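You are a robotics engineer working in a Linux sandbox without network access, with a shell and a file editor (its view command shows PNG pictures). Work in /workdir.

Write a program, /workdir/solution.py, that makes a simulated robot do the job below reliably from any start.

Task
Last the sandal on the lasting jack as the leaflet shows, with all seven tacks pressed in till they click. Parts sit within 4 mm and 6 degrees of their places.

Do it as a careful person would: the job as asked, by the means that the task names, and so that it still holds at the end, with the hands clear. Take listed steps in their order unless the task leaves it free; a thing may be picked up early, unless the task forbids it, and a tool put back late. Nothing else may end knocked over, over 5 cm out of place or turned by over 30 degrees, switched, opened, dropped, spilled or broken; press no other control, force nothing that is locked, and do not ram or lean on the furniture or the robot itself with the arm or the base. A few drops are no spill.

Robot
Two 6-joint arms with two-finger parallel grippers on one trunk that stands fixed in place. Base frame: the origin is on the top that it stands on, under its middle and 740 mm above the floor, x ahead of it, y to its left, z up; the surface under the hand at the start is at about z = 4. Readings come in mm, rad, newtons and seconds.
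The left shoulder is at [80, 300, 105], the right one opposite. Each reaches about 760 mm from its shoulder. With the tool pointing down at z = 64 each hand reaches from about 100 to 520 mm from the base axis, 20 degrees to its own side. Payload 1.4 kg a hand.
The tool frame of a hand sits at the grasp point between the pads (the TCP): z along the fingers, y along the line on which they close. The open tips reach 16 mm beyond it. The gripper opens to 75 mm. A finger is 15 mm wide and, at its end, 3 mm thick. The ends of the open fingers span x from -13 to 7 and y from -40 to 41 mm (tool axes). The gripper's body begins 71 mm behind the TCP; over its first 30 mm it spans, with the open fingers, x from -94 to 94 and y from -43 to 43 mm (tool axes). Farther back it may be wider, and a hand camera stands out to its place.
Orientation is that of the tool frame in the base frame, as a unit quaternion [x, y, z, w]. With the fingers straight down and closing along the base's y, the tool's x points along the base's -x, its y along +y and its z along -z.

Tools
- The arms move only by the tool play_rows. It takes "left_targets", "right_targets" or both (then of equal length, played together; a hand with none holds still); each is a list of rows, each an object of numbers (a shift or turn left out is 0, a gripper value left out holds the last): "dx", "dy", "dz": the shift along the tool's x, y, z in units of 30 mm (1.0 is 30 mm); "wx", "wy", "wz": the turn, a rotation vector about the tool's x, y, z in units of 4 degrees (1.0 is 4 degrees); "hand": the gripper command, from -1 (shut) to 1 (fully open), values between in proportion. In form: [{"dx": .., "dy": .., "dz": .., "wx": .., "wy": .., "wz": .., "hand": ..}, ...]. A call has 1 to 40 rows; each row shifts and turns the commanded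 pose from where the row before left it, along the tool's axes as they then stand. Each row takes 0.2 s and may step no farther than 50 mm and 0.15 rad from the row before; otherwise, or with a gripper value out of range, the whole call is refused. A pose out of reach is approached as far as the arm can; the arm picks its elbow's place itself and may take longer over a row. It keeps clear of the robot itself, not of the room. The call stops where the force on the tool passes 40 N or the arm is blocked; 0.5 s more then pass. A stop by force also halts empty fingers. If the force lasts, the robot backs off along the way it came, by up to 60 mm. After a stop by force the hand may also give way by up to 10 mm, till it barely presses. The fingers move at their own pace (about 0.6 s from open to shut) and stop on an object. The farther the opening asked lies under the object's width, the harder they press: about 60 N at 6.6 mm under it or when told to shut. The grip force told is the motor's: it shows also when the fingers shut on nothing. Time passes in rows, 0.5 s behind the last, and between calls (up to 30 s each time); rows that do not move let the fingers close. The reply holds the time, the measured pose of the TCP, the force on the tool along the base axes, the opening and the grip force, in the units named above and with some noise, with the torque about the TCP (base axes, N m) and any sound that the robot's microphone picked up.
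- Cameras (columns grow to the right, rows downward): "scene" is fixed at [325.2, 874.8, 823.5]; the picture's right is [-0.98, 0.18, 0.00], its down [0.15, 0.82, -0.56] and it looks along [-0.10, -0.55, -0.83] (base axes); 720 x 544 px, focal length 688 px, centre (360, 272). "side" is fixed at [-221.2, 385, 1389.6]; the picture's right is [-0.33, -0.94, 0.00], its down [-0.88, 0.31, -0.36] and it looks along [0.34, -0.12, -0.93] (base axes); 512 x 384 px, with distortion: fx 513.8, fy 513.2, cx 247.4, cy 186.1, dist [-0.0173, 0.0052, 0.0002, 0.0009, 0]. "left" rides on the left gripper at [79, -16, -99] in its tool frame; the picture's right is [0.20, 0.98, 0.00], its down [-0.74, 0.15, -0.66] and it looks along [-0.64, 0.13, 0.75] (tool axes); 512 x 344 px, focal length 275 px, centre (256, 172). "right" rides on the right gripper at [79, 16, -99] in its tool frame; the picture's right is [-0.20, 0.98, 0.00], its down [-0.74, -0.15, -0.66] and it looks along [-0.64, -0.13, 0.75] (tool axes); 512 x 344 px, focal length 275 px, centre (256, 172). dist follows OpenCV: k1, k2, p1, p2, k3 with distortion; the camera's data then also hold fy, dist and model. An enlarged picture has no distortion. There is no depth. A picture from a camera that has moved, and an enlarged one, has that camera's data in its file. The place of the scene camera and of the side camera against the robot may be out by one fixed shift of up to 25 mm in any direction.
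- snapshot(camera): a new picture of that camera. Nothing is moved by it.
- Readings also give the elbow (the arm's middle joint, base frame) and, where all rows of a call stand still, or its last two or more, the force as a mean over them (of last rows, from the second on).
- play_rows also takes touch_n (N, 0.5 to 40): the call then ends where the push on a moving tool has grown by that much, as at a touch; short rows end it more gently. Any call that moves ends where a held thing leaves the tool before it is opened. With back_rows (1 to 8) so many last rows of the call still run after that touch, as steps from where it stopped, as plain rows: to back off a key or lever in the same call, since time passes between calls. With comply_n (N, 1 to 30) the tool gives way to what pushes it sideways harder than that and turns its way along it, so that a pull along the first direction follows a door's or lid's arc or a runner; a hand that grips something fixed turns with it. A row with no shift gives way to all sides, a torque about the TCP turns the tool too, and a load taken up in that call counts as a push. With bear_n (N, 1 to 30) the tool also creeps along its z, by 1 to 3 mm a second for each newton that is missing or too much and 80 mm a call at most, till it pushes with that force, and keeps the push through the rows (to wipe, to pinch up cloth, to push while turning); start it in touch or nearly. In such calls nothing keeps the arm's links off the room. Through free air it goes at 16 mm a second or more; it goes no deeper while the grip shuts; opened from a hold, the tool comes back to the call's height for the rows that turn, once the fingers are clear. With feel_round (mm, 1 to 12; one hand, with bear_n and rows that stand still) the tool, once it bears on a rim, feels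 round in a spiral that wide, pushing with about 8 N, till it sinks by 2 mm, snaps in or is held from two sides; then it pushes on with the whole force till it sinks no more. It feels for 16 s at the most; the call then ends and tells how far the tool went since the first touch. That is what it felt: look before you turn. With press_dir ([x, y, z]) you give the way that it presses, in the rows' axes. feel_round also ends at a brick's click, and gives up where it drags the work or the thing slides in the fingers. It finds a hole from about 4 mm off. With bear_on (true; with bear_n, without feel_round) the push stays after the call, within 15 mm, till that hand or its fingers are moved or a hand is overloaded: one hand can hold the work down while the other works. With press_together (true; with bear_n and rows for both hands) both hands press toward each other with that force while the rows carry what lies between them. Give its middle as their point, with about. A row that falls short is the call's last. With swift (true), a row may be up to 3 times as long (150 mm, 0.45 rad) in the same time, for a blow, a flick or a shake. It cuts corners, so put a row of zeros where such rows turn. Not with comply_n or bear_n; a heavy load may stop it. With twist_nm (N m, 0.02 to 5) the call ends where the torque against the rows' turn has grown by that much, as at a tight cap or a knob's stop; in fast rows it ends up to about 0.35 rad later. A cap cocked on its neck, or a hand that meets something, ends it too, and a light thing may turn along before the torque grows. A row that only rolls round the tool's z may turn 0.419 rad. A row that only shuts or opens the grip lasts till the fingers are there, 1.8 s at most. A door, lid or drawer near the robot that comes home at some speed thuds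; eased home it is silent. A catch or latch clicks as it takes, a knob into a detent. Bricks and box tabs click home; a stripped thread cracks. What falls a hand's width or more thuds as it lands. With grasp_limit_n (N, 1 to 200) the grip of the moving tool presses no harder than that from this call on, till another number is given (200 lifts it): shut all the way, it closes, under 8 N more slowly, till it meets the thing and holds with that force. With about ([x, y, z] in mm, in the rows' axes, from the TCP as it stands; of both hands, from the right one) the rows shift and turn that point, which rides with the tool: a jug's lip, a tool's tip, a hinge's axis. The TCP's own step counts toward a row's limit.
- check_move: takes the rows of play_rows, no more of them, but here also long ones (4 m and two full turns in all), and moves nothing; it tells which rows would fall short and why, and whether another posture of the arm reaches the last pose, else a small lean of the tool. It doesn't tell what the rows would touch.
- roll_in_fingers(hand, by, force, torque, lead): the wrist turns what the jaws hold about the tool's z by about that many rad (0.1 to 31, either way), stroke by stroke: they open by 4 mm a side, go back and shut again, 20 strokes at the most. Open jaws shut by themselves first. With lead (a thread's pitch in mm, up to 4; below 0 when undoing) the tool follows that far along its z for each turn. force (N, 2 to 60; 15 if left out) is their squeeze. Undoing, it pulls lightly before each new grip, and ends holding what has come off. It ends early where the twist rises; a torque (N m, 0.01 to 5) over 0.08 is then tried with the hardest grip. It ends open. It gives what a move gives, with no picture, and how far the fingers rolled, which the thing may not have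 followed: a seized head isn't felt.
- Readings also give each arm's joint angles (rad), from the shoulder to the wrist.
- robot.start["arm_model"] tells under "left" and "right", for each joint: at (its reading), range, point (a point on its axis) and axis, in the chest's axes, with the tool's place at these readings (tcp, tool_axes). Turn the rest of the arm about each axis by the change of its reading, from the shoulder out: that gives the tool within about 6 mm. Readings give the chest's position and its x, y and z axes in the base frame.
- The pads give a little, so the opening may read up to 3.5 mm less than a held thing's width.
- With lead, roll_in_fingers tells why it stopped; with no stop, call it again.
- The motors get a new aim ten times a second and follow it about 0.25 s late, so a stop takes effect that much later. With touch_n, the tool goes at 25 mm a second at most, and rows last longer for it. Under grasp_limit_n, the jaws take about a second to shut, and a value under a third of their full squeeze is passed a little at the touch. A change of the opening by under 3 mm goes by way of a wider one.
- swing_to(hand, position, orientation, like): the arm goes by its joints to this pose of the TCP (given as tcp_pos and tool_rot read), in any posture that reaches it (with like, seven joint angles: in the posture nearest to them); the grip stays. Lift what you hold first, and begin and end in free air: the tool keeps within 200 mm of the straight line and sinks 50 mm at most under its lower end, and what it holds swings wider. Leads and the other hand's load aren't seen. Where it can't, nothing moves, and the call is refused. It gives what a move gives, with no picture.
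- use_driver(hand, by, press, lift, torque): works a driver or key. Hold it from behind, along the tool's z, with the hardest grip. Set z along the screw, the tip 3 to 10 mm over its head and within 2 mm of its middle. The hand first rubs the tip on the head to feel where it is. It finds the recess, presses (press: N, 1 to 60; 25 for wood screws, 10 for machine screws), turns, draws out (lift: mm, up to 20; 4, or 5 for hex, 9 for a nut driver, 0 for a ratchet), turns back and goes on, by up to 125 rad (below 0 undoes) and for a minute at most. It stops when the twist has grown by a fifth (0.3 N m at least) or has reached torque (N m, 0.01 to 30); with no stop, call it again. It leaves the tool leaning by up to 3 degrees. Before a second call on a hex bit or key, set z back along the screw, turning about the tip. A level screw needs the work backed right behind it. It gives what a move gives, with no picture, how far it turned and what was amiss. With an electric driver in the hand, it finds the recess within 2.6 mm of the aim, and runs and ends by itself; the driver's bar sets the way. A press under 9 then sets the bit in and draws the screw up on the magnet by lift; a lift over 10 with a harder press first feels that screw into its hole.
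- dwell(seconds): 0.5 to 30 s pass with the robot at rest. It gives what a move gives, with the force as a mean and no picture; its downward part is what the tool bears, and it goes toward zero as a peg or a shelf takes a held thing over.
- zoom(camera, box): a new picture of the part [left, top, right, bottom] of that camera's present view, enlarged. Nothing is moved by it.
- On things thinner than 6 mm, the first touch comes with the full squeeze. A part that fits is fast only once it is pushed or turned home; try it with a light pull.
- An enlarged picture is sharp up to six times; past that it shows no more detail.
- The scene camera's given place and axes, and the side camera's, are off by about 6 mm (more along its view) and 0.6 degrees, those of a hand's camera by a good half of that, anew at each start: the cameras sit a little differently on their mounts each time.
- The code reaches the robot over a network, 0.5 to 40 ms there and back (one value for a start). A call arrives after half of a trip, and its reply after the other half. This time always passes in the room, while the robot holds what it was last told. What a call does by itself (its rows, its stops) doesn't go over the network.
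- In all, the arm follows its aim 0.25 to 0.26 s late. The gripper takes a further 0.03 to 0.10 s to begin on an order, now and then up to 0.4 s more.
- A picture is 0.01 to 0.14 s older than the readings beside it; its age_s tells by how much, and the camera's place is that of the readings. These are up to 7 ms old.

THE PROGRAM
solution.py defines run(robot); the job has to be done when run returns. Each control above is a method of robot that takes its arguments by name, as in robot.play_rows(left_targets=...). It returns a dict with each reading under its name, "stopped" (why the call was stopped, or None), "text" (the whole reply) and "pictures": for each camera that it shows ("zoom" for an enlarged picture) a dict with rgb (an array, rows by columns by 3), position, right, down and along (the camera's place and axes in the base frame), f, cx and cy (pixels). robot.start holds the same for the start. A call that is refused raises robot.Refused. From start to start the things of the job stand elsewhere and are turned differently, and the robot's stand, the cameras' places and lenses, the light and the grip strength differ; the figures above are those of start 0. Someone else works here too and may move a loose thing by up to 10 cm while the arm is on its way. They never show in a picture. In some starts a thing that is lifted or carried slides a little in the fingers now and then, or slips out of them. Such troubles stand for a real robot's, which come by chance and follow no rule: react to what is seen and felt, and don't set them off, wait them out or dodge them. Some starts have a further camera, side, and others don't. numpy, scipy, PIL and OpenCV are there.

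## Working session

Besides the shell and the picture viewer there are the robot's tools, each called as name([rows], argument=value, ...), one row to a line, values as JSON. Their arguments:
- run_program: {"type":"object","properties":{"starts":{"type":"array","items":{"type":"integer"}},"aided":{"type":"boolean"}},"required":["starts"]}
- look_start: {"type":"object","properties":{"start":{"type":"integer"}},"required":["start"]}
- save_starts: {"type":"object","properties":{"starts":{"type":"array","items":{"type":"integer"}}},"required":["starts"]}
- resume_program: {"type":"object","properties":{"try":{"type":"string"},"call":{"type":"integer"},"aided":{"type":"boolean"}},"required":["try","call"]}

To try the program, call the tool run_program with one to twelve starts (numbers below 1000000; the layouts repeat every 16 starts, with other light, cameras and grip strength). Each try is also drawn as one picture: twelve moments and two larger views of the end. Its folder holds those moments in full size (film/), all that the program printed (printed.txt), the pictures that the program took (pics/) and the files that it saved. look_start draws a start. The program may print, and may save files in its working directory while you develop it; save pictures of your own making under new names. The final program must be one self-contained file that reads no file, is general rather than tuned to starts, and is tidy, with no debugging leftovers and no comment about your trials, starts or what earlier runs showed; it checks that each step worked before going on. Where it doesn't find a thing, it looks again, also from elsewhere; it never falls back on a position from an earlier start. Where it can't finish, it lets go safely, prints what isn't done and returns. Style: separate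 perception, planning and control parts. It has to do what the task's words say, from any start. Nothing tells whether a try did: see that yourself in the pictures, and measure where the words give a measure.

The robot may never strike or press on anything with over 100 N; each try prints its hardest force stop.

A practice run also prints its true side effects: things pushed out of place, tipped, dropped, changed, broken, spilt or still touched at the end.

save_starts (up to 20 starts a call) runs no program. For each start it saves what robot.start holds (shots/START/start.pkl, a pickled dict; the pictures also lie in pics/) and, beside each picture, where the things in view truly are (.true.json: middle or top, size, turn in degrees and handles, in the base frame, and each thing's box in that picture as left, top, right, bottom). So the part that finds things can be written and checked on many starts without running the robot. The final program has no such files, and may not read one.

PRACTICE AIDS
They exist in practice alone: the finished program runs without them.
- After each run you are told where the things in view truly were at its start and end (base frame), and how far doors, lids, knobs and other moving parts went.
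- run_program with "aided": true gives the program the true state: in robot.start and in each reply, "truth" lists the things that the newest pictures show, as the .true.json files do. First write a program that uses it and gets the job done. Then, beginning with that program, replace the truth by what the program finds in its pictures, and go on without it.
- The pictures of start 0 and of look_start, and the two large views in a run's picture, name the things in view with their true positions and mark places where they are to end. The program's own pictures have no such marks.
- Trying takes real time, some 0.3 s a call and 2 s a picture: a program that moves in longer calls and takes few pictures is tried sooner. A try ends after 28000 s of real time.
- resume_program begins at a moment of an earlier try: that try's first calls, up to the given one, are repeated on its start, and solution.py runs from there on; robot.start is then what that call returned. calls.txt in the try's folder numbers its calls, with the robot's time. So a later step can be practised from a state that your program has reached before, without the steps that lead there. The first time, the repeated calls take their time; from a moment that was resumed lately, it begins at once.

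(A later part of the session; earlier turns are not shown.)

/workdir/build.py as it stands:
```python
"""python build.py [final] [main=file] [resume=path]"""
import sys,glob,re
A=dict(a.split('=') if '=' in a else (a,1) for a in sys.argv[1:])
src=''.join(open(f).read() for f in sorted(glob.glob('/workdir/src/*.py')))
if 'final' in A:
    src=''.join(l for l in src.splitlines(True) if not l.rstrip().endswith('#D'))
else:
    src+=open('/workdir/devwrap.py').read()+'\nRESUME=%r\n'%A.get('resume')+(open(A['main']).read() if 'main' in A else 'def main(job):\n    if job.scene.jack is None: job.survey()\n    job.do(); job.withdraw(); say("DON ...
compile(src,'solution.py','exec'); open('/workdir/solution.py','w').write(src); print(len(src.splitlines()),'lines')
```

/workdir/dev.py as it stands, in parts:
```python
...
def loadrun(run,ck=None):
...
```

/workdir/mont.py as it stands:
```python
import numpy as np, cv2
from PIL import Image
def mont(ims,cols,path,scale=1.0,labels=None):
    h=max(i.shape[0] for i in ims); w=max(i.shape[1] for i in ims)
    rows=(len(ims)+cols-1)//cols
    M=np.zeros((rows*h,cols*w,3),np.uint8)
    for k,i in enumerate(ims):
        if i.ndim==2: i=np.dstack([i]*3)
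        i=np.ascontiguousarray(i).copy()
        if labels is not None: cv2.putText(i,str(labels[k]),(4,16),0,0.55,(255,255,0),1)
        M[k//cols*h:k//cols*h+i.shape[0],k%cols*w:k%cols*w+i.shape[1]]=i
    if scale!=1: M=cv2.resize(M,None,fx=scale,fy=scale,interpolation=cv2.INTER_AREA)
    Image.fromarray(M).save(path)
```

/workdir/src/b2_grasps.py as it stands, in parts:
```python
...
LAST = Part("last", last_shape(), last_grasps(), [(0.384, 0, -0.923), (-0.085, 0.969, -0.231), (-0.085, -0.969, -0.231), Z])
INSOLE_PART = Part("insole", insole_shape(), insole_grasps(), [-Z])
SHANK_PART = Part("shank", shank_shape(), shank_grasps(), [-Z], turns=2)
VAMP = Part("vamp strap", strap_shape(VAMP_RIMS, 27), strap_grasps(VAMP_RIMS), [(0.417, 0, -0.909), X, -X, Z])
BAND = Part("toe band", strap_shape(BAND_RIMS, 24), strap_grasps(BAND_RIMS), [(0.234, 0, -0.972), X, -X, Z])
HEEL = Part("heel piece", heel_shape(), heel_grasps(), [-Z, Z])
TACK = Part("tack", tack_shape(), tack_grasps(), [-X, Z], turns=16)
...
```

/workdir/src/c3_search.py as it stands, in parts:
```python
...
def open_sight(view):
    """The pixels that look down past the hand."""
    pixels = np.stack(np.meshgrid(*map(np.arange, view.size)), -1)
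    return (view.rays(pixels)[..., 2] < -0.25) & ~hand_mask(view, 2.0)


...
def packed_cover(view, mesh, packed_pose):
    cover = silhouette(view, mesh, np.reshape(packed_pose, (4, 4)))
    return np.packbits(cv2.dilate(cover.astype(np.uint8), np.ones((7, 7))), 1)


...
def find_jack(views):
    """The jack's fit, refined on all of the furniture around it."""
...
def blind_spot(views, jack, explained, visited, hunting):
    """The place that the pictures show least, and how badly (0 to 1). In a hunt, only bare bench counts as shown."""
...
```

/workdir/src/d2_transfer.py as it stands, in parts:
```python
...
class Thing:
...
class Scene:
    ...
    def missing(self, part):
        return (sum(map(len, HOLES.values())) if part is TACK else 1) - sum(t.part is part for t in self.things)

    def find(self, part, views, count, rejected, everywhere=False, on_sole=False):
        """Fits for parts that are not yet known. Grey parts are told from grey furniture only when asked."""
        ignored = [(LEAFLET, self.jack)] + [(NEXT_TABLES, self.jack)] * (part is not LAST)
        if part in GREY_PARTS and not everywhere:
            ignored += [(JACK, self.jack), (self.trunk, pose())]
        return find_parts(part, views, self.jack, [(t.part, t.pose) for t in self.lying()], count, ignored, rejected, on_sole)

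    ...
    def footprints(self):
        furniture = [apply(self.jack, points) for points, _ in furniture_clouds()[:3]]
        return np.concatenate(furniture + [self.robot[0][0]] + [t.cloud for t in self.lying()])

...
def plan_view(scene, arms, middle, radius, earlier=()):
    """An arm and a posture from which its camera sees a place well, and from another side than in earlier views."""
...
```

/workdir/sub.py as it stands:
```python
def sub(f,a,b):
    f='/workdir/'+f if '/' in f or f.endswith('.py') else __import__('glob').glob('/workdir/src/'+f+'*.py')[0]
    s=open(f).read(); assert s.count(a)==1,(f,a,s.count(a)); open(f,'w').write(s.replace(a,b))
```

run_program(starts=[32,33,34,35,36,38,44,45], aided=true)

```text
start 32: the program ran to its end; ended at 57 s after 36 calls; force stops 0; side effects: none; picture: runs/048_start32/film.png
truly, at the start (base frame, mm): flat-soled last middle [423.0, 427.0, 56.0], turned -90.0 degrees; punched insole middle [409.0, 143.0, 15.0], turned -91.0 degrees; short shank middle [487.0, 153.0, 1.0], turned 178.0 degrees; pink vamp strap middle [187.0, 234.0, 16.0], turned -170.0 degrees; glitter toe band middle [216.0, 133.0, 16.0], turned 78.0 degrees; gold heel piece middle [266.0, 633.0, 14.0], turned 97.0 degrees; lasting tack middle [245.0, 572.0, 6.0], turned 172.0 degrees; lasting tack middle [361.0, 388.0, 6.0], turned -168.0 degrees; lasting tack middle [136.0, 432.0, 6.0], turned 115.0 degrees; lasting tack middle [161.0, 206.0, 6.0], turned -71.0 degrees; lasting tack middle [59.0, 505.0, 6.0], turned -9.0 degrees; lasting tack middle [508.0, 376.0, 6.0], turned 19.0 degrees; lasting tack middle [198.0, 614.0, 6.0], turned 56.0 degrees; left slotted sole middle [311.0, -265.0, 33.0], turned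 0.0 degrees; padded heel pin middle [498.0, -246.0, 33.0], turned 0.0 degrees; pegged heel middle [495.0, -318.0, 26.0], turned 0.0 degrees
truly, at the end (base frame, mm): flat-soled last middle [423.0, 427.0, 56.0], turned -90.0 degrees; punched insole middle [409.0, 143.0, 15.0], turned -91.0 degrees; short shank middle [487.0, 153.0, 1.0], turned 178.0 degrees; pink vamp strap middle [187.0, 234.0, 16.0], turned -170.0 degrees; glitter toe band middle [216.0, 133.0, 16.0], turned 78.0 degrees; gold heel piece middle [266.0, 633.0, 14.0], turned 97.0 degrees; lasting tack middle [245.0, 572.0, 6.0], turned 172.0 degrees; lasting tack middle [361.0, 388.0, 6.0], turned -168.0 degrees; lasting tack middle [136.0, 432.0, 6.0], turned 115.0 degrees; lasting tack middle [161.0, 206.0, 6.0], turned -71.0 degrees; lasting tack middle [59.0, 505.0, 6.0], turned -9.0 degrees; lasting tack middle [508.0, 376.0, 6.0], turned 19.0 degrees; lasting tack middle [198.0, 614.0, 6.0], turned 56.0 degrees; left footbed middle [311.0, -154.0, 33.0], turned 0.0 degrees; bent shank middle [258.0, -72.0, 35.0], turned 0.0 degrees; left slotted sole middle [311.0, -265.0, 33.0], turned 0.0 degrees
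.py", line 1108, in sight_past
    cover = np.bitwise_or.reduce([packed_cover(view, mesh, tuple(T.flat)) for mesh, T in ignored])
TypeError: ufunc 'bitwise_or' not supported for the input types, and the inputs could not be safely coerced to any supported types according to the casting rule ''safe''

start 33: the program ran to its end; ended at 58 s after 36 calls; force stops 0; side effects: none; picture: runs/048_start33/film.png
truly, at the start (base frame, mm): flat-soled last middle [373.0, 177.0, 56.0], turned -90.0 degrees; punched insole middle [367.0, -91.0, 15.0], turned -92.0 degrees; short shank middle [256.0, -132.0, 1.0], turned -35.0 degrees; pink vamp strap middle [276.0, -283.0, 20.0], turned -86.0 degrees; glitter toe band middle [283.0, 25.0, 21.0], turned -164.0 degrees; gold heel piece middle [149.0, 357.0, 14.0], turned -177.0 degrees; lasting tack middle [454.0, 202.0, 6.0], turned 164.0 degrees; lasting tack middle [129.0, 75.0, 6.0], turned 5.0 degrees; lasting tack middle [289.0, 177.0, 6.0], turned 165.0 degrees; lasting tack middle [220.0, 314.0, 6.0], turned 106.0 degrees; lasting tack middle [449.0, 153.0, 6.0], turned 43.0 degrees; lasting tack middle [91.0, 81.0, 6.0], turned -156.0 degrees; lasting tack middle [174.0, -73.0, 6.0], turned -165.0 degrees; jewel stud middle [388.0, -344.0, 22.0], turned 0.0 degrees; tall silver strap middle [420.0, -412.0, 34.0], turned 0.0 degrees; low glitter strap middle [474.0, -412.0, 25.0], turned 0.0 degrees
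truly, at the end (base frame, mm): flat-soled last middle [373.0, 177.0, 56.0], turned -90.0 degrees; punched insole middle [367.0, -91.0, 15.0], turned -92.0 degrees; short shank middle [256.0, -132.0, 1.0], turned -35.0 degrees; pink vamp strap middle [276.0, -283.0, 20.0], turned -86.0 degrees; glitter toe band middle [283.0, 25.0, 21.0], turned -164.0 degrees; gold heel piece middle [149.0, 357.0, 14.0], turned -177.0 degrees; lasting tack middle [454.0, 202.0, 6.0], turned 164.0 degrees; lasting tack middle [129.0, 75.0, 6.0], turned 5.0 degrees; lasting tack middle [289.0, 177.0, 6.0], turned 165.0 degrees; lasting tack middle [220.0, 314.0, 6.0], turned 106.0 degrees; lasting tack middle [449.0, 153.0, 6.0], turned 43.0 degrees; lasting tack middle [91.0, 81.0, 6.0], turned -156.0 degrees; lasting tack middle [174.0, -73.0, 6.0], turned -165.0 degrees; green hose plug middle [488.0, 660.0, 8.0], turned -90.0 degrees; bent shank middle [208.0, -322.0, 35.0], turned 0.0 degrees; jewel stud middle [388.0, -344.0, 22.0], turned 0.0 degrees
.py", line 1108, in sight_past
    cover = np.bitwise_or.reduce([packed_cover(view, mesh, tuple(T.flat)) for mesh, T in ignored])
TypeError: ufunc 'bitwise_or' not supported for the input types, and the inputs could not be safely coerced to any supported types according to the casting rule ''safe''

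start 34: the program ran to its end; ended at 57 s after 36 calls; force stops 0; side effects: none; picture: runs/048_start34/film.png
truly, at the start (base frame, mm): flat-soled last middle [423.0, 127.0, 56.0], turned -90.0 degrees; punched insole middle [413.0, -143.0, 15.0], turned -90.0 degrees; short shank middle [499.0, -163.0, 1.0], turned -156.0 degrees; pink vamp strap middle [367.0, 88.0, 17.0], turned 22.0 degrees; glitter toe band middle [125.0, -108.0, 16.0], turned 66.0 degrees; gold heel piece middle [145.0, 32.0, 14.0], turned -105.0 degrees; lasting tack middle [346.0, -87.0, 6.0], turned 18.0 degrees; lasting tack middle [210.0, -99.0, 6.0], turned 26.0 degrees; lasting tack middle [181.0, 302.0, 6.0], turned -167.0 degrees; lasting tack middle [510.0, 169.0, 6.0], turned -107.0 degrees; lasting tack middle [518.0, -29.0, 6.0], turned 117.0 degrees; lasting tack middle [189.0, 106.0, 6.0], turned 90.0 degrees; lasting tack middle [332.0, 315.0, 6.0], turned -172.0 degrees; jewel stud middle [438.0, -394.0, 22.0], turned 0.0 degrees; bent shank middle [258.0, -372.0, 35.0], turned 0.0 degrees; tall silver strap middle [470.0, -462.0, 34.0], turned 0.0 degrees
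truly, at the end (base frame, mm): flat-soled last middle [423.0, 127.0, 56.0], turned -90.0 degrees; punched insole middle [413.0, -143.0, 15.0], turned -90.0 degrees; short shank middle [499.0, -163.0, 1.0], turned -156.0 degrees; pink vamp strap middle [367.0, 88.0, 17.0], turned 22.0 degrees; glitter toe band middle [125.0, -108.0, 16.0], turned 66.0 degrees; gold heel piece middle [145.0, 32.0, 14.0], turned -105.0 degrees; lasting tack middle [346.0, -87.0, 6.0], turned 18.0 degrees; lasting tack middle [210.0, -99.0, 6.0], turned 26.0 degrees; lasting tack middle [181.0, 302.0, 6.0], turned -167.0 degrees; lasting tack middle [510.0, 169.0, 6.0], turned -107.0 degrees; lasting tack middle [518.0, -29.0, 6.0], turned 117.0 degrees; lasting tack middle [189.0, 106.0, 6.0], turned 90.0 degrees; lasting tack middle [332.0, 315.0, 6.0], turned -172.0 degrees; green hose plug middle [538.0, 610.0, 8.0], turned -90.0 degrees; bent shank middle [258.0, -372.0, 35.0], turned 0.0 degrees; left footbed middle [311.0, -454.0, 33.0], turned 0.0 degrees
.py", line 1108, in sight_past
    cover = np.bitwise_or.reduce([packed_cover(view, mesh, tuple(T.flat)) for mesh, T in ignored])
TypeError: ufunc 'bitwise_or' not supported for the input types, and the inputs could not be safely coerced to any supported types according to the casting rule ''safe''

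start 35: the program ran to its end; ended at 58 s after 36 calls; force stops 0; side effects: none; picture: runs/048_start35/film.png
truly, at the start (base frame, mm): flat-soled last middle [511.0, 134.0, 29.0], turned -100.0 degrees; punched insole middle [413.0, -143.0, 15.0], turned -90.0 degrees; short shank middle [439.0, -190.0, 18.0], turned -177.0 degrees; pink vamp strap middle [169.0, -192.0, 12.0], turned 23.0 degrees; glitter toe band middle [341.0, -93.0, 16.0], turned -10.0 degrees; gold heel piece middle [356.0, 270.0, 14.0], turned -70.0 degrees; lasting tack middle [364.0, 32.0, 6.0], turned -87.0 degrees; lasting tack middle [102.0, 148.0, 6.0], turned -72.0 degrees; lasting tack middle [94.0, -86.0, 6.0], turned 79.0 degrees; lasting tack middle [147.0, 112.0, 6.0], turned -97.0 degrees; lasting tack middle [284.0, -82.0, 6.0], turned 96.0 degrees; lasting tack middle [136.0, 15.0, 6.0], turned -73.0 degrees; jewel stud middle [438.0, -394.0, 22.0], turned 0.0 degrees; bent shank middle [258.0, -372.0, 35.0], turned 0.0 degrees; tall silver strap middle [470.0, -462.0, 34.0], turned 0.0 degrees; left footbed middle [311.0, -454.0, 33.0], turned 0.0 degrees
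truly, at the end (base frame, mm): flat-soled last middle [511.0, 134.0, 29.0], turned -100.0 degrees; punched insole middle [413.0, -143.0, 15.0], turned -90.0 degrees; short shank middle [439.0, -190.0, 18.0], turned -177.0 degrees; pink vamp strap middle [169.0, -192.0, 12.0], turned 23.0 degrees; glitter toe band middle [341.0, -93.0, 16.0], turned -10.0 degrees; gold heel piece middle [356.0, 270.0, 14.0], turned -70.0 degrees; lasting tack middle [364.0, 32.0, 6.0], turned -87.0 degrees; lasting tack middle [102.0, 148.0, 6.0], turned -72.0 degrees; lasting tack middle [94.0, -86.0, 6.0], turned 79.0 degrees; lasting tack middle [164.0, 216.0, 6.0], turned -109.0 degrees; lasting tack middle [147.0, 112.0, 6.0], turned -97.0 degrees; lasting tack middle [284.0, -82.0, 6.0], turned 96.0 degrees; lasting tack middle [136.0, 15.0, 6.0], turned -73.0 degrees; green hose plug middle [538.0, 610.0, 8.0], turned -90.0 degrees; bent shank middle [258.0, -372.0, 35.0], turned 0.0 degrees; jewel stud middle [438.0, -394.0, 22.0], turned 0.0 degrees
.py", line 1108, in sight_past
    cover = np.bitwise_or.reduce([packed_cover(view, mesh, tuple(T.flat)) for mesh, T in ignored])
TypeError: ufunc 'bitwise_or' not supported for the input types, and the inputs could not be safely coerced to any supported types according to the casting rule ''safe''

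start 36: the program ran to its end; ended at 57 s after 36 calls; force stops 0; side effects: none; picture: runs/048_start36/film.png
truly, at the start (base frame, mm): flat-soled last middle [423.0, 227.0, 56.0], turned -90.0 degrees; punched insole middle [413.0, -43.0, 15.0], turned -90.0 degrees; short shank middle [477.0, -169.0, 1.0], turned 68.0 degrees; pink vamp strap middle [376.0, 207.0, 12.0], turned 168.0 degrees; glitter toe band middle [171.0, -52.0, 16.0], turned 126.0 degrees; gold heel piece middle [146.0, 153.0, 14.0], turned -95.0 degrees; lasting tack middle [247.0, 16.0, 6.0], turned 0.0 degrees; lasting tack middle [236.0, 89.0, 16.0], turned 97.0 degrees; lasting tack middle [330.0, 82.0, 6.0], turned 168.0 degrees; lasting tack middle [213.0, 412.0, 6.0], turned -24.0 degrees; lasting tack middle [344.0, 11.0, 6.0], turned -160.0 degrees; lasting tack middle [282.0, -8.0, 6.0], turned -23.0 degrees; lasting tack middle [180.0, 54.0, 6.0], turned 60.0 degrees; jewel stud middle [438.0, -294.0, 22.0], turned 0.0 degrees; tall silver strap middle [470.0, -362.0, 34.0], turned 0.0 degrees; left footbed middle [311.0, -354.0, 33.0], turned 0.0 degrees
truly, at the end (base frame, mm): flat-soled last middle [423.0, 227.0, 56.0], turned -90.0 degrees; punched insole middle [413.0, -43.0, 15.0], turned -90.0 degrees; short shank middle [477.0, -169.0, 1.0], turned 68.0 degrees; pink vamp strap middle [376.0, 207.0, 12.0], turned 168.0 degrees; glitter toe band middle [171.0, -52.0, 16.0], turned 126.0 degrees; gold heel piece middle [146.0, 153.0, 14.0], turned -95.0 degrees; lasting tack middle [247.0, 16.0, 6.0], turned 0.0 degrees; lasting tack middle [236.0, 89.0, 16.0], turned 97.0 degrees; lasting tack middle [330.0, 82.0, 6.0], turned 168.0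 degrees; lasting tack middle [213.0, 412.0, 6.0], turned -24.0 degrees; lasting tack middle [344.0, 11.0, 6.0], turned -160.0 degrees; lasting tack middle [282.0, -8.0, 6.0], turned -23.0 degrees; lasting tack middle [180.0, 54.0, 6.0], turned 60.0 degrees; bent shank middle [258.0, -272.0, 35.0], turned 0.0 degrees; left footbed middle [311.0, -354.0, 33.0], turned 0.0 degrees; jewel stud middle [438.0, -294.0, 22.0], turned 0.0 degrees
.py", line 1108, in sight_past
    cover = np.bitwise_or.reduce([packed_cover(view, mesh, tuple(T.flat)) for mesh, T in ignored])
TypeError: ufunc 'bitwise_or' not supported for the input types, and the inputs could not be safely coerced to any supported types according to the casting rule ''safe''

start 38: the program ran to its end; ended at 58 s after 36 calls; force stops 0; side effects: none; picture: runs/048_start38/film.png
truly, at the start (base frame, mm): flat-soled last middle [423.0, 127.0, 56.0], turned -90.0 degrees; punched insole middle [413.0, -143.0, 15.0], turned -90.0 degrees; short shank middle [333.0, -18.0, 1.0], turned -94.0 degrees; pink vamp strap middle [292.0, -116.0, 14.0], turned 157.0 degrees; glitter toe band middle [247.0, -94.0, 16.0], turned -119.0 degrees; gold heel piece middle [126.0, 201.0, 14.0], turned -40.0 degrees; lasting tack middle [491.0, 29.0, 6.0], turned -154.0 degrees; lasting tack middle [175.0, 60.0, 6.0], turned -174.0 degrees; lasting tack middle [86.0, -80.0, 6.0], turned -27.0 degrees; lasting tack middle [348.0, 113.0, 6.0], turned 103.0 degrees; lasting tack middle [265.0, 315.0, 6.0], turned 150.0 degrees; lasting tack middle [464.0, 275.0, 6.0], turned 139.0 degrees; lasting tack middle [117.0, 114.0, 6.0], turned -50.0 degrees; jewel stud middle [438.0, -394.0, 22.0],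 turned 0.0 degrees; bent shank middle [258.0, -372.0, 35.0], turned 0.0 degrees; tall silver strap middle [470.0, -462.0, 34.0], turned 0.0 degrees
truly, at the end (base frame, mm): flat-soled last middle [423.0, 127.0, 56.0], turned -90.0 degrees; punched insole middle [413.0, -143.0, 15.0], turned -90.0 degrees; short shank middle [333.0, -18.0, 1.0], turned -94.0 degrees; pink vamp strap middle [292.0, -116.0, 14.0], turned 157.0 degrees; glitter toe band middle [247.0, -94.0, 16.0], turned -119.0 degrees; gold heel piece middle [126.0, 201.0, 14.0], turned -40.0 degrees; lasting tack middle [491.0, 29.0, 6.0], turned -154.0 degrees; lasting tack middle [175.0, 60.0, 6.0], turned -174.0 degrees; lasting tack middle [86.0, -80.0, 6.0], turned -27.0 degrees; lasting tack middle [348.0, 113.0, 6.0], turned 103.0 degrees; lasting tack middle [265.0, 315.0, 6.0], turned 150.0 degrees; lasting tack middle [464.0, 275.0, 6.0], turned 139.0 degrees; lasting tack middle [117.0, 114.0, 6.0], turned -50.0 degrees; green hose plug middle [538.0, 610.0, 8.0], turned -90.0 degrees; bent shank middle [258.0, -372.0, 35.0], turned 0.0 degrees; jewel stud middle [438.0, -394.0, 22.0], turned 0.0 degrees
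.py", line 1108, in sight_past
    cover = np.bitwise_or.reduce([packed_cover(view, mesh, tuple(T.flat)) for mesh, T in ignored])
TypeError: ufunc 'bitwise_or' not supported for the input types, and the inputs could not be safely coerced to any supported types according to the casting rule ''safe''

start 44: the program ran to its end; ended at 58 s after 36 calls; force stops 0; side effects: none; picture: runs/048_start44/film.png
truly, at the start (base frame, mm): flat-soled last middle [534.0, 186.0, 29.0], turned -105.0 degrees; punched insole middle [413.0, -143.0, 15.0], turned -90.0 degrees; short shank middle [420.0, 43.0, 1.0], turned -17.0 degrees; pink vamp strap middle [167.0, -79.0, 12.0], turned -87.0 degrees; glitter toe band middle [193.0, 70.0, 16.0], turned 94.0 degrees; gold heel piece middle [314.0, 294.0, 14.0], turned -119.0 degrees; lasting tack middle [254.0, -107.0, 6.0], turned -147.0 degrees; lasting tack middle [315.0, 130.0, 6.0], turned -148.0 degrees; lasting tack middle [385.0, 184.0, 13.0], turned -143.0 degrees; lasting tack middle [500.0, 0.0, 6.0], turned 102.0 degrees; lasting tack middle [224.0, 266.0, 13.0], turned 53.0 degrees; lasting tack middle [206.0, 310.0, 6.0], turned 97.0 degrees; lasting tack middle [168.0, 211.0, 6.0], turned -11.0 degrees; jewel stud middle [438.0, -394.0, 22.0], turned 0.0 degrees; tall silver strap middle [470.0, -462.0, 34.0], turned 0.0 degrees; left footbed middle [311.0, -454.0, 33.0], turned 0.0 degrees
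truly, at the end (base frame, mm): flat-soled last middle [534.0, 186.0, 29.0], turned -105.0 degrees; punched insole middle [413.0, -143.0, 15.0], turned -90.0 degrees; short shank middle [420.0, 43.0, 1.0], turned -17.0 degrees; pink vamp strap middle [167.0, -79.0, 12.0], turned -87.0 degrees; glitter toe band middle [193.0, 70.0, 16.0], turned 94.0 degrees; gold heel piece middle [314.0, 294.0, 14.0], turned -119.0 degrees; lasting tack middle [254.0, -107.0, 6.0], turned -147.0 degrees; lasting tack middle [315.0, 130.0, 6.0], turned -148.0 degrees; lasting tack middle [385.0, 184.0, 13.0], turned -143.0 degrees; lasting tack middle [500.0, 0.0, 6.0], turned 102.0 degrees; lasting tack middle [224.0, 266.0, 13.0], turned 53.0 degrees; lasting tack middle [206.0, 310.0, 6.0], turned 97.0 degrees; lasting tack middle [168.0, 211.0, 6.0], turned -11.0 degrees; green hose plug middle [538.0, 610.0, 8.0], turned -90.0 degrees; jewel stud middle [438.0, -394.0, 22.0], turned 0.0 degrees; left footbed middle [311.0, -454.0, 33.0], turned 0.0 degrees
.py", line 1108, in sight_past
    cover = np.bitwise_or.reduce([packed_cover(view, mesh, tuple(T.flat)) for mesh, T in ignored])
TypeError: ufunc 'bitwise_or' not supported for the input types, and the inputs could not be safely coerced to any supported types according to the casting rule ''safe''

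start 45: the program ran to its end; ended at 57 s after 36 calls; force stops 0; side effects: none; picture: runs/048_start45/film.png
truly, at the start (base frame, mm): flat-soled last middle [423.0, 227.0, 56.0], turned -90.0 degrees; punched insole middle [413.0, -43.0, 15.0], turned -90.0 degrees; short shank middle [394.0, -112.0, 18.0], turned -121.0 degrees; pink vamp strap middle [181.0, 173.0, 15.0], turned 13.0 degrees; glitter toe band middle [335.0, -28.0, 16.0], turned 9.0 degrees; gold heel piece middle [433.0, 443.0, 14.0], turned -43.0 degrees; lasting tack middle [113.0, 29.0, 6.0], turned -13.0 degrees; lasting tack middle [305.0, 397.0, 6.0], turned -24.0 degrees; lasting tack middle [112.0, 231.0, 6.0], turned 132.0 degrees; lasting tack middle [244.0, 406.0, 6.0], turned 156.0 degrees; lasting tack middle [357.0, 138.0, 6.0], turned -14.0 degrees; lasting tack middle [197.0, 407.0, 6.0], turned -54.0 degrees; jewel stud middle [438.0, -294.0, 22.0], turned 0.0 degrees; tall silver strap middle [470.0, -362.0, 34.0], turned 0.0 degrees; left footbed middle [311.0, -354.0, 33.0], turned 0.0 degrees; bent shank middle [258.0, -272.0, 35.0], turned 0.0 degrees
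truly, at the end (base frame, mm): flat-soled last middle [423.0, 227.0, 56.0], turned -90.0 degrees; punched insole middle [413.0, -43.0, 15.0], turned -90.0 degrees; short shank middle [394.0, -112.0, 18.0], turned -121.0 degrees; pink vamp strap middle [181.0, 173.0, 15.0], turned 13.0 degrees; glitter toe band middle [335.0, -28.0, 16.0], turned 9.0 degrees; gold heel piece middle [433.0, 443.0, 14.0], turned -43.0 degrees; lasting tack middle [113.0, 29.0, 6.0], turned -13.0 degrees; lasting tack middle [305.0, 397.0, 6.0], turned -24.0 degrees; lasting tack middle [112.0, 231.0, 6.0], turned 132.0 degrees; lasting tack middle [244.0, 406.0, 6.0], turned 156.0 degrees; lasting tack middle [357.0, 138.0, 6.0], turned -14.0 degrees; lasting tack middle [304.0, 341.0, 6.0], turned -11.0 degrees; lasting tack middle [197.0, 407.0, 6.0], turned -54.0 degrees; bent shank middle [258.0, -272.0, 35.0], turned 0.0 degrees; green hose plug middle [538.0, 710.0, 8.0], turned -90.0 degrees; left footbed middle [311.0, -354.0, 33.0], turned 0.0 degrees
.py", line 1108, in sight_past
    cover = np.bitwise_or.reduce([packed_cover(view, mesh, tuple(T.flat)) for mesh, T in ignored])
TypeError: ufunc 'bitwise_or' not supported for the input types, and the inputs could not be safely coerced to any supported types according to the casting rule ''safe''
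```

```bash
cd /workdir && python - <<'E'
from sub import sub
sub('c3_','''    cover = np.bitwise_or.reduce([packed_cover(view, mesh, tuple(T.flat)) for mesh, T in ignored])
    return open_sight(view) & (np.unpackbits(cover, 1, view.rgb.shape[1]) == 0)
''','''    sight = open_sight(view)
    for mesh, T in ignored:
        sight = sight & (np.unpackbits(packed_cover(view, mesh, tuple(T.flat)), 1, sight.shape[1]) == 0)
    return sight
''')
E
cat > t_smoke.py <<'E'
from dev import *
import dev,resource
dev.say=lambda *a:None
job,V=loadrun('047_start38','0043'); sc=job.scene; V=[v for v in V if v.call<=43]; sc.things=[]
t0=time.process_time(); j=find_jack(V[:16]); print(j.merit,time.process_time()-t0)
print(blind_spot(V,sc.jack,sc.footprints(),[],False))
for p in (LAST,INSOLE_PART,HEEL,BAND,VAMP,SHANK_PART,TACK):
    F=sc.find(p,V,sc.missing(p),[]); sc.things+=[Thing(p,f.pose) for f in F if f.merit>.68]; print(p.name,[round(f.merit,2) for f in F],round(time.process_time()-t0),resource.getrusage(0).ru_maxrss//1024)
print(plan_view(sc,job.arms,np.array([300,400,0.]),50)[0].name, len(sc.find(TACK,V[:4],1,[],on_sole=True)))
E
python t_smoke.py; python build.py; rm -rf runs/048_*
```

```text
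0.7130675453888129 4.553125168
(array([ 148.53, -290.17,    2.  ]), np.float64(0.4080709192521402))
last [np.float64(1.03)] 7 253
insole [np.float64(1.03)] 10 271
heel piece [np.float64(0.92)] 11 296
toe band [np.float64(0.99)] 13 301
vamp strap [np.float64(0.84)] 20 311
shank [np.float64(0.84)] 22 311
tack [np.float64(1.02), np.float64(1.02), np.float64(1.01), np.float64(0.99), np.float64(0.95), np.float64(0.83), np.float64(0.82)] 26 311
left 1
3462 lines
```

run_program(starts=[32,33,34,35,36,38,44,45], aided=true)

```text
start 32: the program ran to its end; ended at 357 s after 176 calls; force stops 0; side effects: jack last is still touched; picture: runs/049_start32/film.png
truly, at the start (base frame, mm): flat-soled last middle [423.0, 427.0, 56.0], turned -90.0 degrees; punched insole middle [409.0, 143.0, 15.0], turned -91.0 degrees; short shank middle [487.0, 153.0, 1.0], turned 178.0 degrees; pink vamp strap middle [187.0, 234.0, 16.0], turned -170.0 degrees; glitter toe band middle [216.0, 133.0, 16.0], turned 78.0 degrees; gold heel piece middle [266.0, 633.0, 14.0], turned 97.0 degrees; lasting tack middle [245.0, 572.0, 6.0], turned 172.0 degrees; lasting tack middle [361.0, 388.0, 6.0], turned -168.0 degrees; lasting tack middle [136.0, 432.0, 6.0], turned 115.0 degrees; lasting tack middle [161.0, 206.0, 6.0], turned -71.0 degrees; lasting tack middle [59.0, 505.0, 6.0], turned -9.0 degrees; lasting tack middle [508.0, 376.0, 6.0], turned 19.0 degrees; lasting tack middle [198.0, 614.0, 6.0], turned 56.0 degrees; left slotted sole middle [311.0, -265.0, 33.0], turned 0.0 degrees; padded heel pin middle [498.0, -246.0, 33.0], turned 0.0 degrees; pegged heel middle [495.0, -318.0, 26.0], turned 0.0 degrees
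truly, at the end (base frame, mm): flat-soled last middle [426.0, -486.0, 132.0], turned -88.0 degrees; punched insole middle [409.0, 143.0, 15.0], turned -91.0 degrees; short shank middle [487.0, 153.0, 1.0], turned 178.0 degrees; pink vamp strap middle [130.0, 548.0, 12.0], turned -79.0 degrees; glitter toe band middle [144.0, 86.0, 16.0], turned 1.0 degrees; gold heel piece middle [266.0, 633.0, 14.0], turned 97.0 degrees; lasting tack middle [245.0, 572.0, 6.0], turned 172.0 degrees; lasting tack middle [361.0, 388.0, 6.0], turned -168.0 degrees; lasting tack middle [136.0, 432.0, 6.0], turned 115.0 degrees; lasting tack middle [161.0, 206.0, 6.0], turned -71.0 degrees; lasting tack middle [59.0, 505.0, 6.0], turned -9.0 degrees; lasting tack middle [508.0, 376.0, 6.0], turned 19.0 degrees; lasting tack middle [198.0, 614.0, 6.0], turned 56.0 degrees; pegged heel middle [495.0, -542.0, 26.0], turned 0.0 degrees; heel tip middle [495.0, -470.0, 13.0], turned 0.0 degrees; heel tip middle [495.0, -390.0, 13.0], turned 0.0 degrees
GAVE UP the right arm was stopped: stopped in row 5 (right hand): the arm was blocked; the commanded pose is now the measured one

start 33: the program ran to its end; ended at 925 s after 277 calls; force stops 0; side effects: none; picture: runs/049_start33/film.png
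truly, at the start (base frame, mm): flat-soled last middle [373.0, 177.0, 56.0], turned -90.0 degrees; punched insole middle [367.0, -91.0, 15.0], turned -92.0 degrees; short shank middle [256.0, -132.0, 1.0], turned -35.0 degrees; pink vamp strap middle [276.0, -283.0, 20.0], turned -86.0 degrees; glitter toe band middle [283.0, 25.0, 21.0], turned -164.0 degrees; gold heel piece middle [149.0, 357.0, 14.0], turned -177.0 degrees; lasting tack middle [454.0, 202.0, 6.0], turned 164.0 degrees; lasting tack middle [129.0, 75.0, 6.0], turned 5.0 degrees; lasting tack middle [289.0, 177.0, 6.0], turned 165.0 degrees; lasting tack middle [220.0, 314.0, 6.0], turned 106.0 degrees; lasting tack middle [449.0, 153.0, 6.0], turned 43.0 degrees; lasting tack middle [91.0, 81.0, 6.0], turned -156.0 degrees; lasting tack middle [174.0, -73.0, 6.0], turned -165.0 degrees; jewel stud middle [388.0, -344.0, 22.0], turned 0.0 degrees; tall silver strap middle [420.0, -412.0, 34.0], turned 0.0 degrees; low glitter strap middle [474.0, -412.0, 25.0], turned 0.0 degrees
truly, at the end (base frame, mm): flat-soled last middle [228.0, 22.0, 103.0], turned -90.0 degrees; punched insole middle [228.0, 22.0, 137.0], turned -91.0 degrees; short shank middle [119.0, -9.0, 1.0], turned 140.0 degrees; pink vamp strap middle [276.0, -283.0, 20.0], turned -86.0 degrees; glitter toe band middle [283.0, 25.0, 21.0], turned -164.0 degrees; gold heel piece middle [149.0, 357.0, 14.0], turned -177.0 degrees; lasting tack middle [454.0, 202.0, 6.0], turned 164.0 degrees; lasting tack middle [129.0, 75.0, 6.0], turned 5.0 degrees; lasting tack middle [289.0, 177.0, 6.0], turned 165.0 degrees; lasting tack middle [220.0, 314.0, 6.0], turned 106.0 degrees; lasting tack middle [449.0, 153.0, 6.0], turned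 43.0 degrees; lasting tack middle [91.0, 81.0, 6.0], turned -156.0 degrees; lasting tack middle [466.0, 318.0, 6.0], turned -150.0 degrees; padded heel pin middle [448.0, -496.0, 33.0], turned 0.0 degrees; tall silver strap middle [420.0, -412.0, 34.0], turned 0.0 degrees; low glitter strap middle [474.0, -412.0, 25.0], turned 0.0 degrees
GAVE UP no hand can get at the shank

start 34: the program ran to its end; ended at 1800 s after 1367 calls; force stops 0; side effects: none; picture: runs/049_start34/film.png
truly, at the start (base frame, mm): flat-soled last middle [423.0, 127.0, 56.0], turned -90.0 degrees; punched insole middle [413.0, -143.0, 15.0], turned -90.0 degrees; short shank middle [499.0, -163.0, 1.0], turned -156.0 degrees; pink vamp strap middle [367.0, 88.0, 17.0], turned 22.0 degrees; glitter toe band middle [125.0, -108.0, 16.0], turned 66.0 degrees; gold heel piece middle [145.0, 32.0, 14.0], turned -105.0 degrees; lasting tack middle [346.0, -87.0, 6.0], turned 18.0 degrees; lasting tack middle [210.0, -99.0, 6.0], turned 26.0 degrees; lasting tack middle [181.0, 302.0, 6.0], turned -167.0 degrees; lasting tack middle [510.0, 169.0, 6.0], turned -107.0 degrees; lasting tack middle [518.0, -29.0, 6.0], turned 117.0 degrees; lasting tack middle [189.0, 106.0, 6.0], turned 90.0 degrees; lasting tack middle [332.0, 315.0, 6.0], turned -172.0 degrees; jewel stud middle [438.0, -394.0, 22.0], turned 0.0 degrees; bent shank middle [258.0, -372.0, 35.0], turned 0.0 degrees; tall silver strap middle [470.0, -462.0, 34.0], turned 0.0 degrees
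truly, at the end (base frame, mm): flat-soled last middle [277.0, -28.0, 103.0], turned -91.0 degrees; punched insole middle [277.0, -28.0, 137.0], turned -91.0 degrees; short shank middle [277.0, -1.0, 140.0], turned -91.0 degrees; pink vamp strap middle [277.0, -55.0, 114.0], turned -91.0 degrees; glitter toe band middle [276.0, -99.0, 122.0], turned -91.0 degrees; gold heel piece middle [278.0, 63.0, 126.0], turned -93.0 degrees; lasting tack middle [252.0, -100.0, 140.0], turned 99.0 degrees; lasting tack middle [294.0, 51.0, 140.0], turned 34.0 degrees; lasting tack middle [250.0, -55.0, 139.0], turned 3.0 degrees; lasting tack middle [262.0, 51.0, 140.0], turned -29.0 degrees; lasting tack middle [276.0, -126.0, 137.0], turned 81.0 degrees; lasting tack middle [300.0, -100.0, 139.0], turned 23.0 degrees; lasting tack middle [304.0, -55.0, 139.0], turned -119.0 degrees; tall silver strap middle [470.0, -462.0, 34.0], turned 0.0 degrees; padded heel pin middle [498.0, -546.0, 33.0], turned 0.0 degrees; jewel stud middle [438.0, -394.0, 22.0], turned 0.0 degrees
DONE

start 35: the program ran to its end; ended at 2737 s after 1674 calls; force stops 1, the hardest at 42 N; side effects: none; picture: runs/049_start35/film.png
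truly, at the start (base frame, mm): flat-soled last middle [511.0, 134.0, 29.0], turned -100.0 degrees; punched insole middle [413.0, -143.0, 15.0], turned -90.0 degrees; short shank middle [439.0, -190.0, 18.0], turned -177.0 degrees; pink vamp strap middle [169.0, -192.0, 12.0], turned 23.0 degrees; glitter toe band middle [341.0, -93.0, 16.0], turned -10.0 degrees; gold heel piece middle [356.0, 270.0, 14.0], turned -70.0 degrees; lasting tack middle [364.0, 32.0, 6.0], turned -87.0 degrees; lasting tack middle [102.0, 148.0, 6.0], turned -72.0 degrees; lasting tack middle [94.0, -86.0, 6.0], turned 79.0 degrees; lasting tack middle [147.0, 112.0, 6.0], turned -97.0 degrees; lasting tack middle [284.0, -82.0, 6.0], turned 96.0 degrees; lasting tack middle [136.0, 15.0, 6.0], turned -73.0 degrees; jewel stud middle [438.0, -394.0, 22.0], turned 0.0 degrees; bent shank middle [258.0, -372.0, 35.0], turned 0.0 degrees; tall silver strap middle [470.0, -462.0, 34.0], turned 0.0 degrees; left footbed middle [311.0, -454.0, 33.0], turned 0.0 degrees
truly, at the end (base frame, mm): flat-soled last middle [279.0, -28.0, 103.0], turned -89.0 degrees; punched insole middle [279.0, -28.0, 137.0], turned -89.0 degrees; short shank middle [279.0, -1.0, 140.0], turned -89.0 degrees; pink vamp strap middle [280.0, -56.0, 114.0], turned -87.0 degrees; glitter toe band middle [280.0, -99.0, 122.0], turned -90.0 degrees; gold heel piece middle [356.0, 270.0, 14.0], turned -70.0 degrees; lasting tack middle [407.0, 11.0, 13.0], turned 147.0 degrees; lasting tack middle [256.0, -100.0, 140.0], turned 105.0 degrees; lasting tack middle [161.0, 96.0, 6.0], turned -96.0 degrees; lasting tack middle [510.0, 260.0, 6.0], turned -152.0 degrees; lasting tack middle [252.0, -55.0, 139.0],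 turned 1.0 degrees; lasting tack middle [306.0, -54.0, 141.0], turned 1.0 degrees; lasting tack middle [304.0, -99.0, 140.0], turned 42.0 degrees; tall silver strap middle [470.0, -462.0, 34.0], turned 0.0 degrees; padded heel pin middle [498.0, -546.0, 33.0], turned 0.0 degrees; left footbed middle [311.0, -454.0, 33.0], turned 0.0 degrees
GAVE UP the left arm cannot reach that far

start 36: the program ran to its end; ended at 639 s after 356 calls; force stops 0; side effects: none; picture: runs/049_start36/film.png
truly, at the start (base frame, mm): flat-soled last middle [423.0, 227.0, 56.0], turned -90.0 degrees; punched insole middle [413.0, -43.0, 15.0], turned -90.0 degrees; short shank middle [477.0, -169.0, 1.0], turned 68.0 degrees; pink vamp strap middle [376.0, 207.0, 12.0], turned 168.0 degrees; glitter toe band middle [171.0, -52.0, 16.0], turned 126.0 degrees; gold heel piece middle [146.0, 153.0, 14.0], turned -95.0 degrees; lasting tack middle [247.0, 16.0, 6.0], turned 0.0 degrees; lasting tack middle [236.0, 89.0, 16.0], turned 97.0 degrees; lasting tack middle [330.0, 82.0, 6.0], turned 168.0 degrees; lasting tack middle [213.0, 412.0, 6.0], turned -24.0 degrees; lasting tack middle [344.0, 11.0, 6.0], turned -160.0 degrees; lasting tack middle [282.0, -8.0, 6.0], turned -23.0 degrees; lasting tack middle [180.0, 54.0, 6.0], turned 60.0 degrees; jewel stud middle [438.0, -294.0, 22.0], turned 0.0 degrees; tall silver strap middle [470.0, -362.0, 34.0], turned 0.0 degrees; left footbed middle [311.0, -354.0, 33.0], turned 0.0 degrees
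truly, at the end (base frame, mm): flat-soled last middle [279.0, 72.0, 103.0], turned -89.0 degrees; punched insole middle [279.0, 72.0, 137.0], turned -89.0 degrees; short shank middle [274.0, 95.0, 143.0], turned 91.0 degrees; pink vamp strap middle [376.0, 207.0, 12.0], turned 168.0 degrees; glitter toe band middle [171.0, -52.0, 16.0], turned 126.0 degrees; gold heel piece middle [146.0, 153.0, 14.0], turned -95.0 degrees; lasting tack middle [131.0, 17.0, 6.0], turned -30.0 degrees; lasting tack middle [491.0, 100.0, 6.0], turned 170.0 degrees; lasting tack middle [503.0, 303.0, 6.0], turned -170.0 degrees; lasting tack middle [213.0, 412.0, 6.0], turned -24.0 degrees; lasting tack middle [194.0, -116.0, 6.0], turned -150.0 degrees; lasting tack middle [516.0, 363.0, 6.0], turned 150.0 degrees; lasting tack middle [180.0, 54.0, 6.0], turned 60.0 degrees; padded heel pin middle [498.0, -446.0, 33.0], turned 0.0 degrees; left slotted sole middle [311.0, -465.0, 33.0], turned 0.0 degrees; tall silver strap middle [470.0, -362.0, 34.0], turned 0.0 degrees
GAVE UP no hand can get at the shank

start 38: the program ran to its end; ended at 1596 s after 1055 calls; force stops 0; side effects: none; picture: runs/049_start38/film.png
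truly, at the start (base frame, mm): flat-soled last middle [423.0, 127.0, 56.0], turned -90.0 degrees; punched insole middle [413.0, -143.0, 15.0], turned -90.0 degrees; short shank middle [333.0, -18.0, 1.0], turned -94.0 degrees; pink vamp strap middle [292.0, -116.0, 14.0], turned 157.0 degrees; glitter toe band middle [247.0, -94.0, 16.0], turned -119.0 degrees; gold heel piece middle [126.0, 201.0, 14.0], turned -40.0 degrees; lasting tack middle [491.0, 29.0, 6.0], turned -154.0 degrees; lasting tack middle [175.0, 60.0, 6.0], turned -174.0 degrees; lasting tack middle [86.0, -80.0, 6.0], turned -27.0 degrees; lasting tack middle [348.0, 113.0, 6.0], turned 103.0 degrees; lasting tack middle [265.0, 315.0, 6.0], turned 150.0 degrees; lasting tack middle [464.0, 275.0, 6.0], turned 139.0 degrees; lasting tack middle [117.0, 114.0, 6.0], turned -50.0 degrees; jewel stud middle [438.0, -394.0, 22.0], turned 0.0 degrees; bent shank middle [258.0, -372.0, 35.0], turned 0.0 degrees; tall silver strap middle [470.0, -462.0, 34.0], turned 0.0 degrees
truly, at the end (base frame, mm): flat-soled last middle [278.0, -28.0, 103.0], turned -90.0 degrees; punched insole middle [278.0, -27.0, 137.0], turned -91.0 degrees; short shank middle [278.0, 0.0, 140.0], turned -91.0 degrees; pink vamp strap middle [279.0, -55.0, 114.0], turned -91.0 degrees; glitter toe band middle [278.0, -100.0, 122.0], turned -91.0 degrees; gold heel piece middle [277.0, 64.0, 126.0], turned -91.0 degrees; lasting tack middle [262.0, 51.0, 140.0], turned 96.0 degrees; lasting tack middle [305.0, -55.0, 139.0], turned 171.0 degrees; lasting tack middle [294.0, 51.0, 140.0], turned -16.0 degrees; lasting tack middle [278.0, -126.0, 137.0], turned 101.0 degrees; lasting tack middle [254.0, -100.0, 139.0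], turned -10.0 degrees; lasting tack middle [251.0, -55.0, 139.0], turned 49.0 degrees; lasting tack middle [302.0, -100.0, 139.0], turned 100.0 degrees; tall silver strap middle [470.0, -462.0, 34.0], turned 0.0 degrees; padded heel pin middle [498.0, -546.0, 33.0], turned 0.0 degrees; left footbed middle [311.0, -454.0, 33.0], turned 0.0 degrees
DONE

start 44: the program ran to its end; ended at 2088 s after 1526 calls; force stops 0; side effects: none; picture: runs/049_start44/film.png
truly, at the start (base frame, mm): flat-soled last middle [534.0, 186.0, 29.0], turned -105.0 degrees; punched insole middle [413.0, -143.0, 15.0], turned -90.0 degrees; short shank middle [420.0, 43.0, 1.0], turned -17.0 degrees; pink vamp strap middle [167.0, -79.0, 12.0], turned -87.0 degrees; glitter toe band middle [193.0, 70.0, 16.0], turned 94.0 degrees; gold heel piece middle [314.0, 294.0, 14.0], turned -119.0 degrees; lasting tack middle [254.0, -107.0, 6.0], turned -147.0 degrees; lasting tack middle [315.0, 130.0, 6.0], turned -148.0 degrees; lasting tack middle [385.0, 184.0, 13.0], turned -143.0 degrees; lasting tack middle [500.0, 0.0, 6.0], turned 102.0 degrees; lasting tack middle [224.0, 266.0, 13.0], turned 53.0 degrees; lasting tack middle [206.0, 310.0, 6.0], turned 97.0 degrees; lasting tack middle [168.0, 211.0, 6.0], turned -11.0 degrees; jewel stud middle [438.0, -394.0, 22.0], turned 0.0 degrees; tall silver strap middle [470.0, -462.0, 34.0], turned 0.0 degrees; left footbed middle [311.0, -454.0, 33.0], turned 0.0 degrees
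truly, at the end (base frame, mm): flat-soled last middle [277.0, -28.0, 103.0], turned -91.0 degrees; punched insole middle [277.0, -27.0, 137.0], turned -91.0 degrees; short shank middle [278.0, -1.0, 140.0], turned 89.0 degrees; pink vamp strap middle [277.0, -54.0, 114.0], turned -91.0 degrees; glitter toe band middle [276.0, -100.0, 122.0], turned -92.0 degrees; gold heel piece middle [279.0, 64.0, 126.0], turned -90.0 degrees; lasting tack middle [253.0, -100.0, 139.0], turned 48.0 degrees; lasting tack middle [301.0, -100.0, 139.0], turned 78.0 degrees; lasting tack middle [156.0, 3.0, 13.0], turned 128.0 degrees; lasting tack middle [262.0, 51.0, 140.0], turned 3.0 degrees; lasting tack middle [224.0, 266.0, 13.0], turned 53.0 degrees; lasting tack middle [304.0, -55.0, 139.0], turned 102.0 degrees; lasting tack middle [250.0, -55.0, 139.0], turned 54.0 degrees; tall silver strap middle [470.0, -462.0, 34.0], turned 0.0 degrees; padded heel pin middle [498.0, -546.0, 33.0], turned 0.0 degrees; left footbed middle [311.0, -454.0, 33.0], turned 0.0 degrees
GAVE UP no hold on the tack suits its place

start 45: the program ran to its end; ended at 1315 s after 808 calls; force stops 0; side effects: none; picture: runs/049_start45/film.png
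truly, at the start (base frame, mm): flat-soled last middle [423.0, 227.0, 56.0], turned -90.0 degrees; punched insole middle [413.0, -43.0, 15.0], turned -90.0 degrees; short shank middle [394.0, -112.0, 18.0], turned -121.0 degrees; pink vamp strap middle [181.0, 173.0, 15.0], turned 13.0 degrees; glitter toe band middle [335.0, -28.0, 16.0], turned 9.0 degrees; gold heel piece middle [433.0, 443.0, 14.0], turned -43.0 degrees; lasting tack middle [113.0, 29.0, 6.0], turned -13.0 degrees; lasting tack middle [305.0, 397.0, 6.0], turned -24.0 degrees; lasting tack middle [112.0, 231.0, 6.0], turned 132.0 degrees; lasting tack middle [244.0, 406.0, 6.0], turned 156.0 degrees; lasting tack middle [357.0, 138.0, 6.0], turned -14.0 degrees; lasting tack middle [197.0, 407.0, 6.0], turned -54.0 degrees; jewel stud middle [438.0, -294.0, 22.0], turned 0.0 degrees; tall silver strap middle [470.0, -362.0, 34.0], turned 0.0 degrees; left footbed middle [311.0, -354.0, 33.0], turned 0.0 degrees; bent shank middle [258.0, -272.0, 35.0], turned 0.0 degrees
truly, at the end (base frame, mm): flat-soled last middle [277.0, 72.0, 103.0], turned -91.0 degrees; punched insole middle [278.0, 72.0, 137.0], turned -91.0 degrees; short shank middle [278.0, 99.0, 140.0], turned -91.0 degrees; pink vamp strap middle [277.0, 44.0, 114.0], turned -91.0 degrees; glitter toe band middle [277.0, -1.0, 122.0], turned -91.0 degrees; gold heel piece middle [280.0, 162.0, 126.0], turned -90.0 degrees; lasting tack middle [304.0, 45.0, 139.0], turned -167.0 degrees; lasting tack middle [252.0, 0.0, 139.0], turned 21.0 degrees; lasting tack middle [112.0, 231.0, 6.0], turned 132.0 degrees; lasting tack middle [250.0, 45.0, 139.0], turned 5.0 degrees; lasting tack middle [300.0, 0.0, 140.0], turned -149.0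 degrees; lasting tack middle [304.0, 341.0, 6.0], turned -11.0 degrees; lasting tack middle [195.0, 406.0, 6.0], turned -55.0 degrees; left slotted sole middle [311.0, -465.0, 33.0], turned 0.0 degrees; pegged heel middle [495.0, -518.0, 26.0], turned 0.0 degrees; tall silver strap middle [470.0, -362.0, 34.0], turned 0.0 degrees
GAVE UP no hand can get at the tack
```

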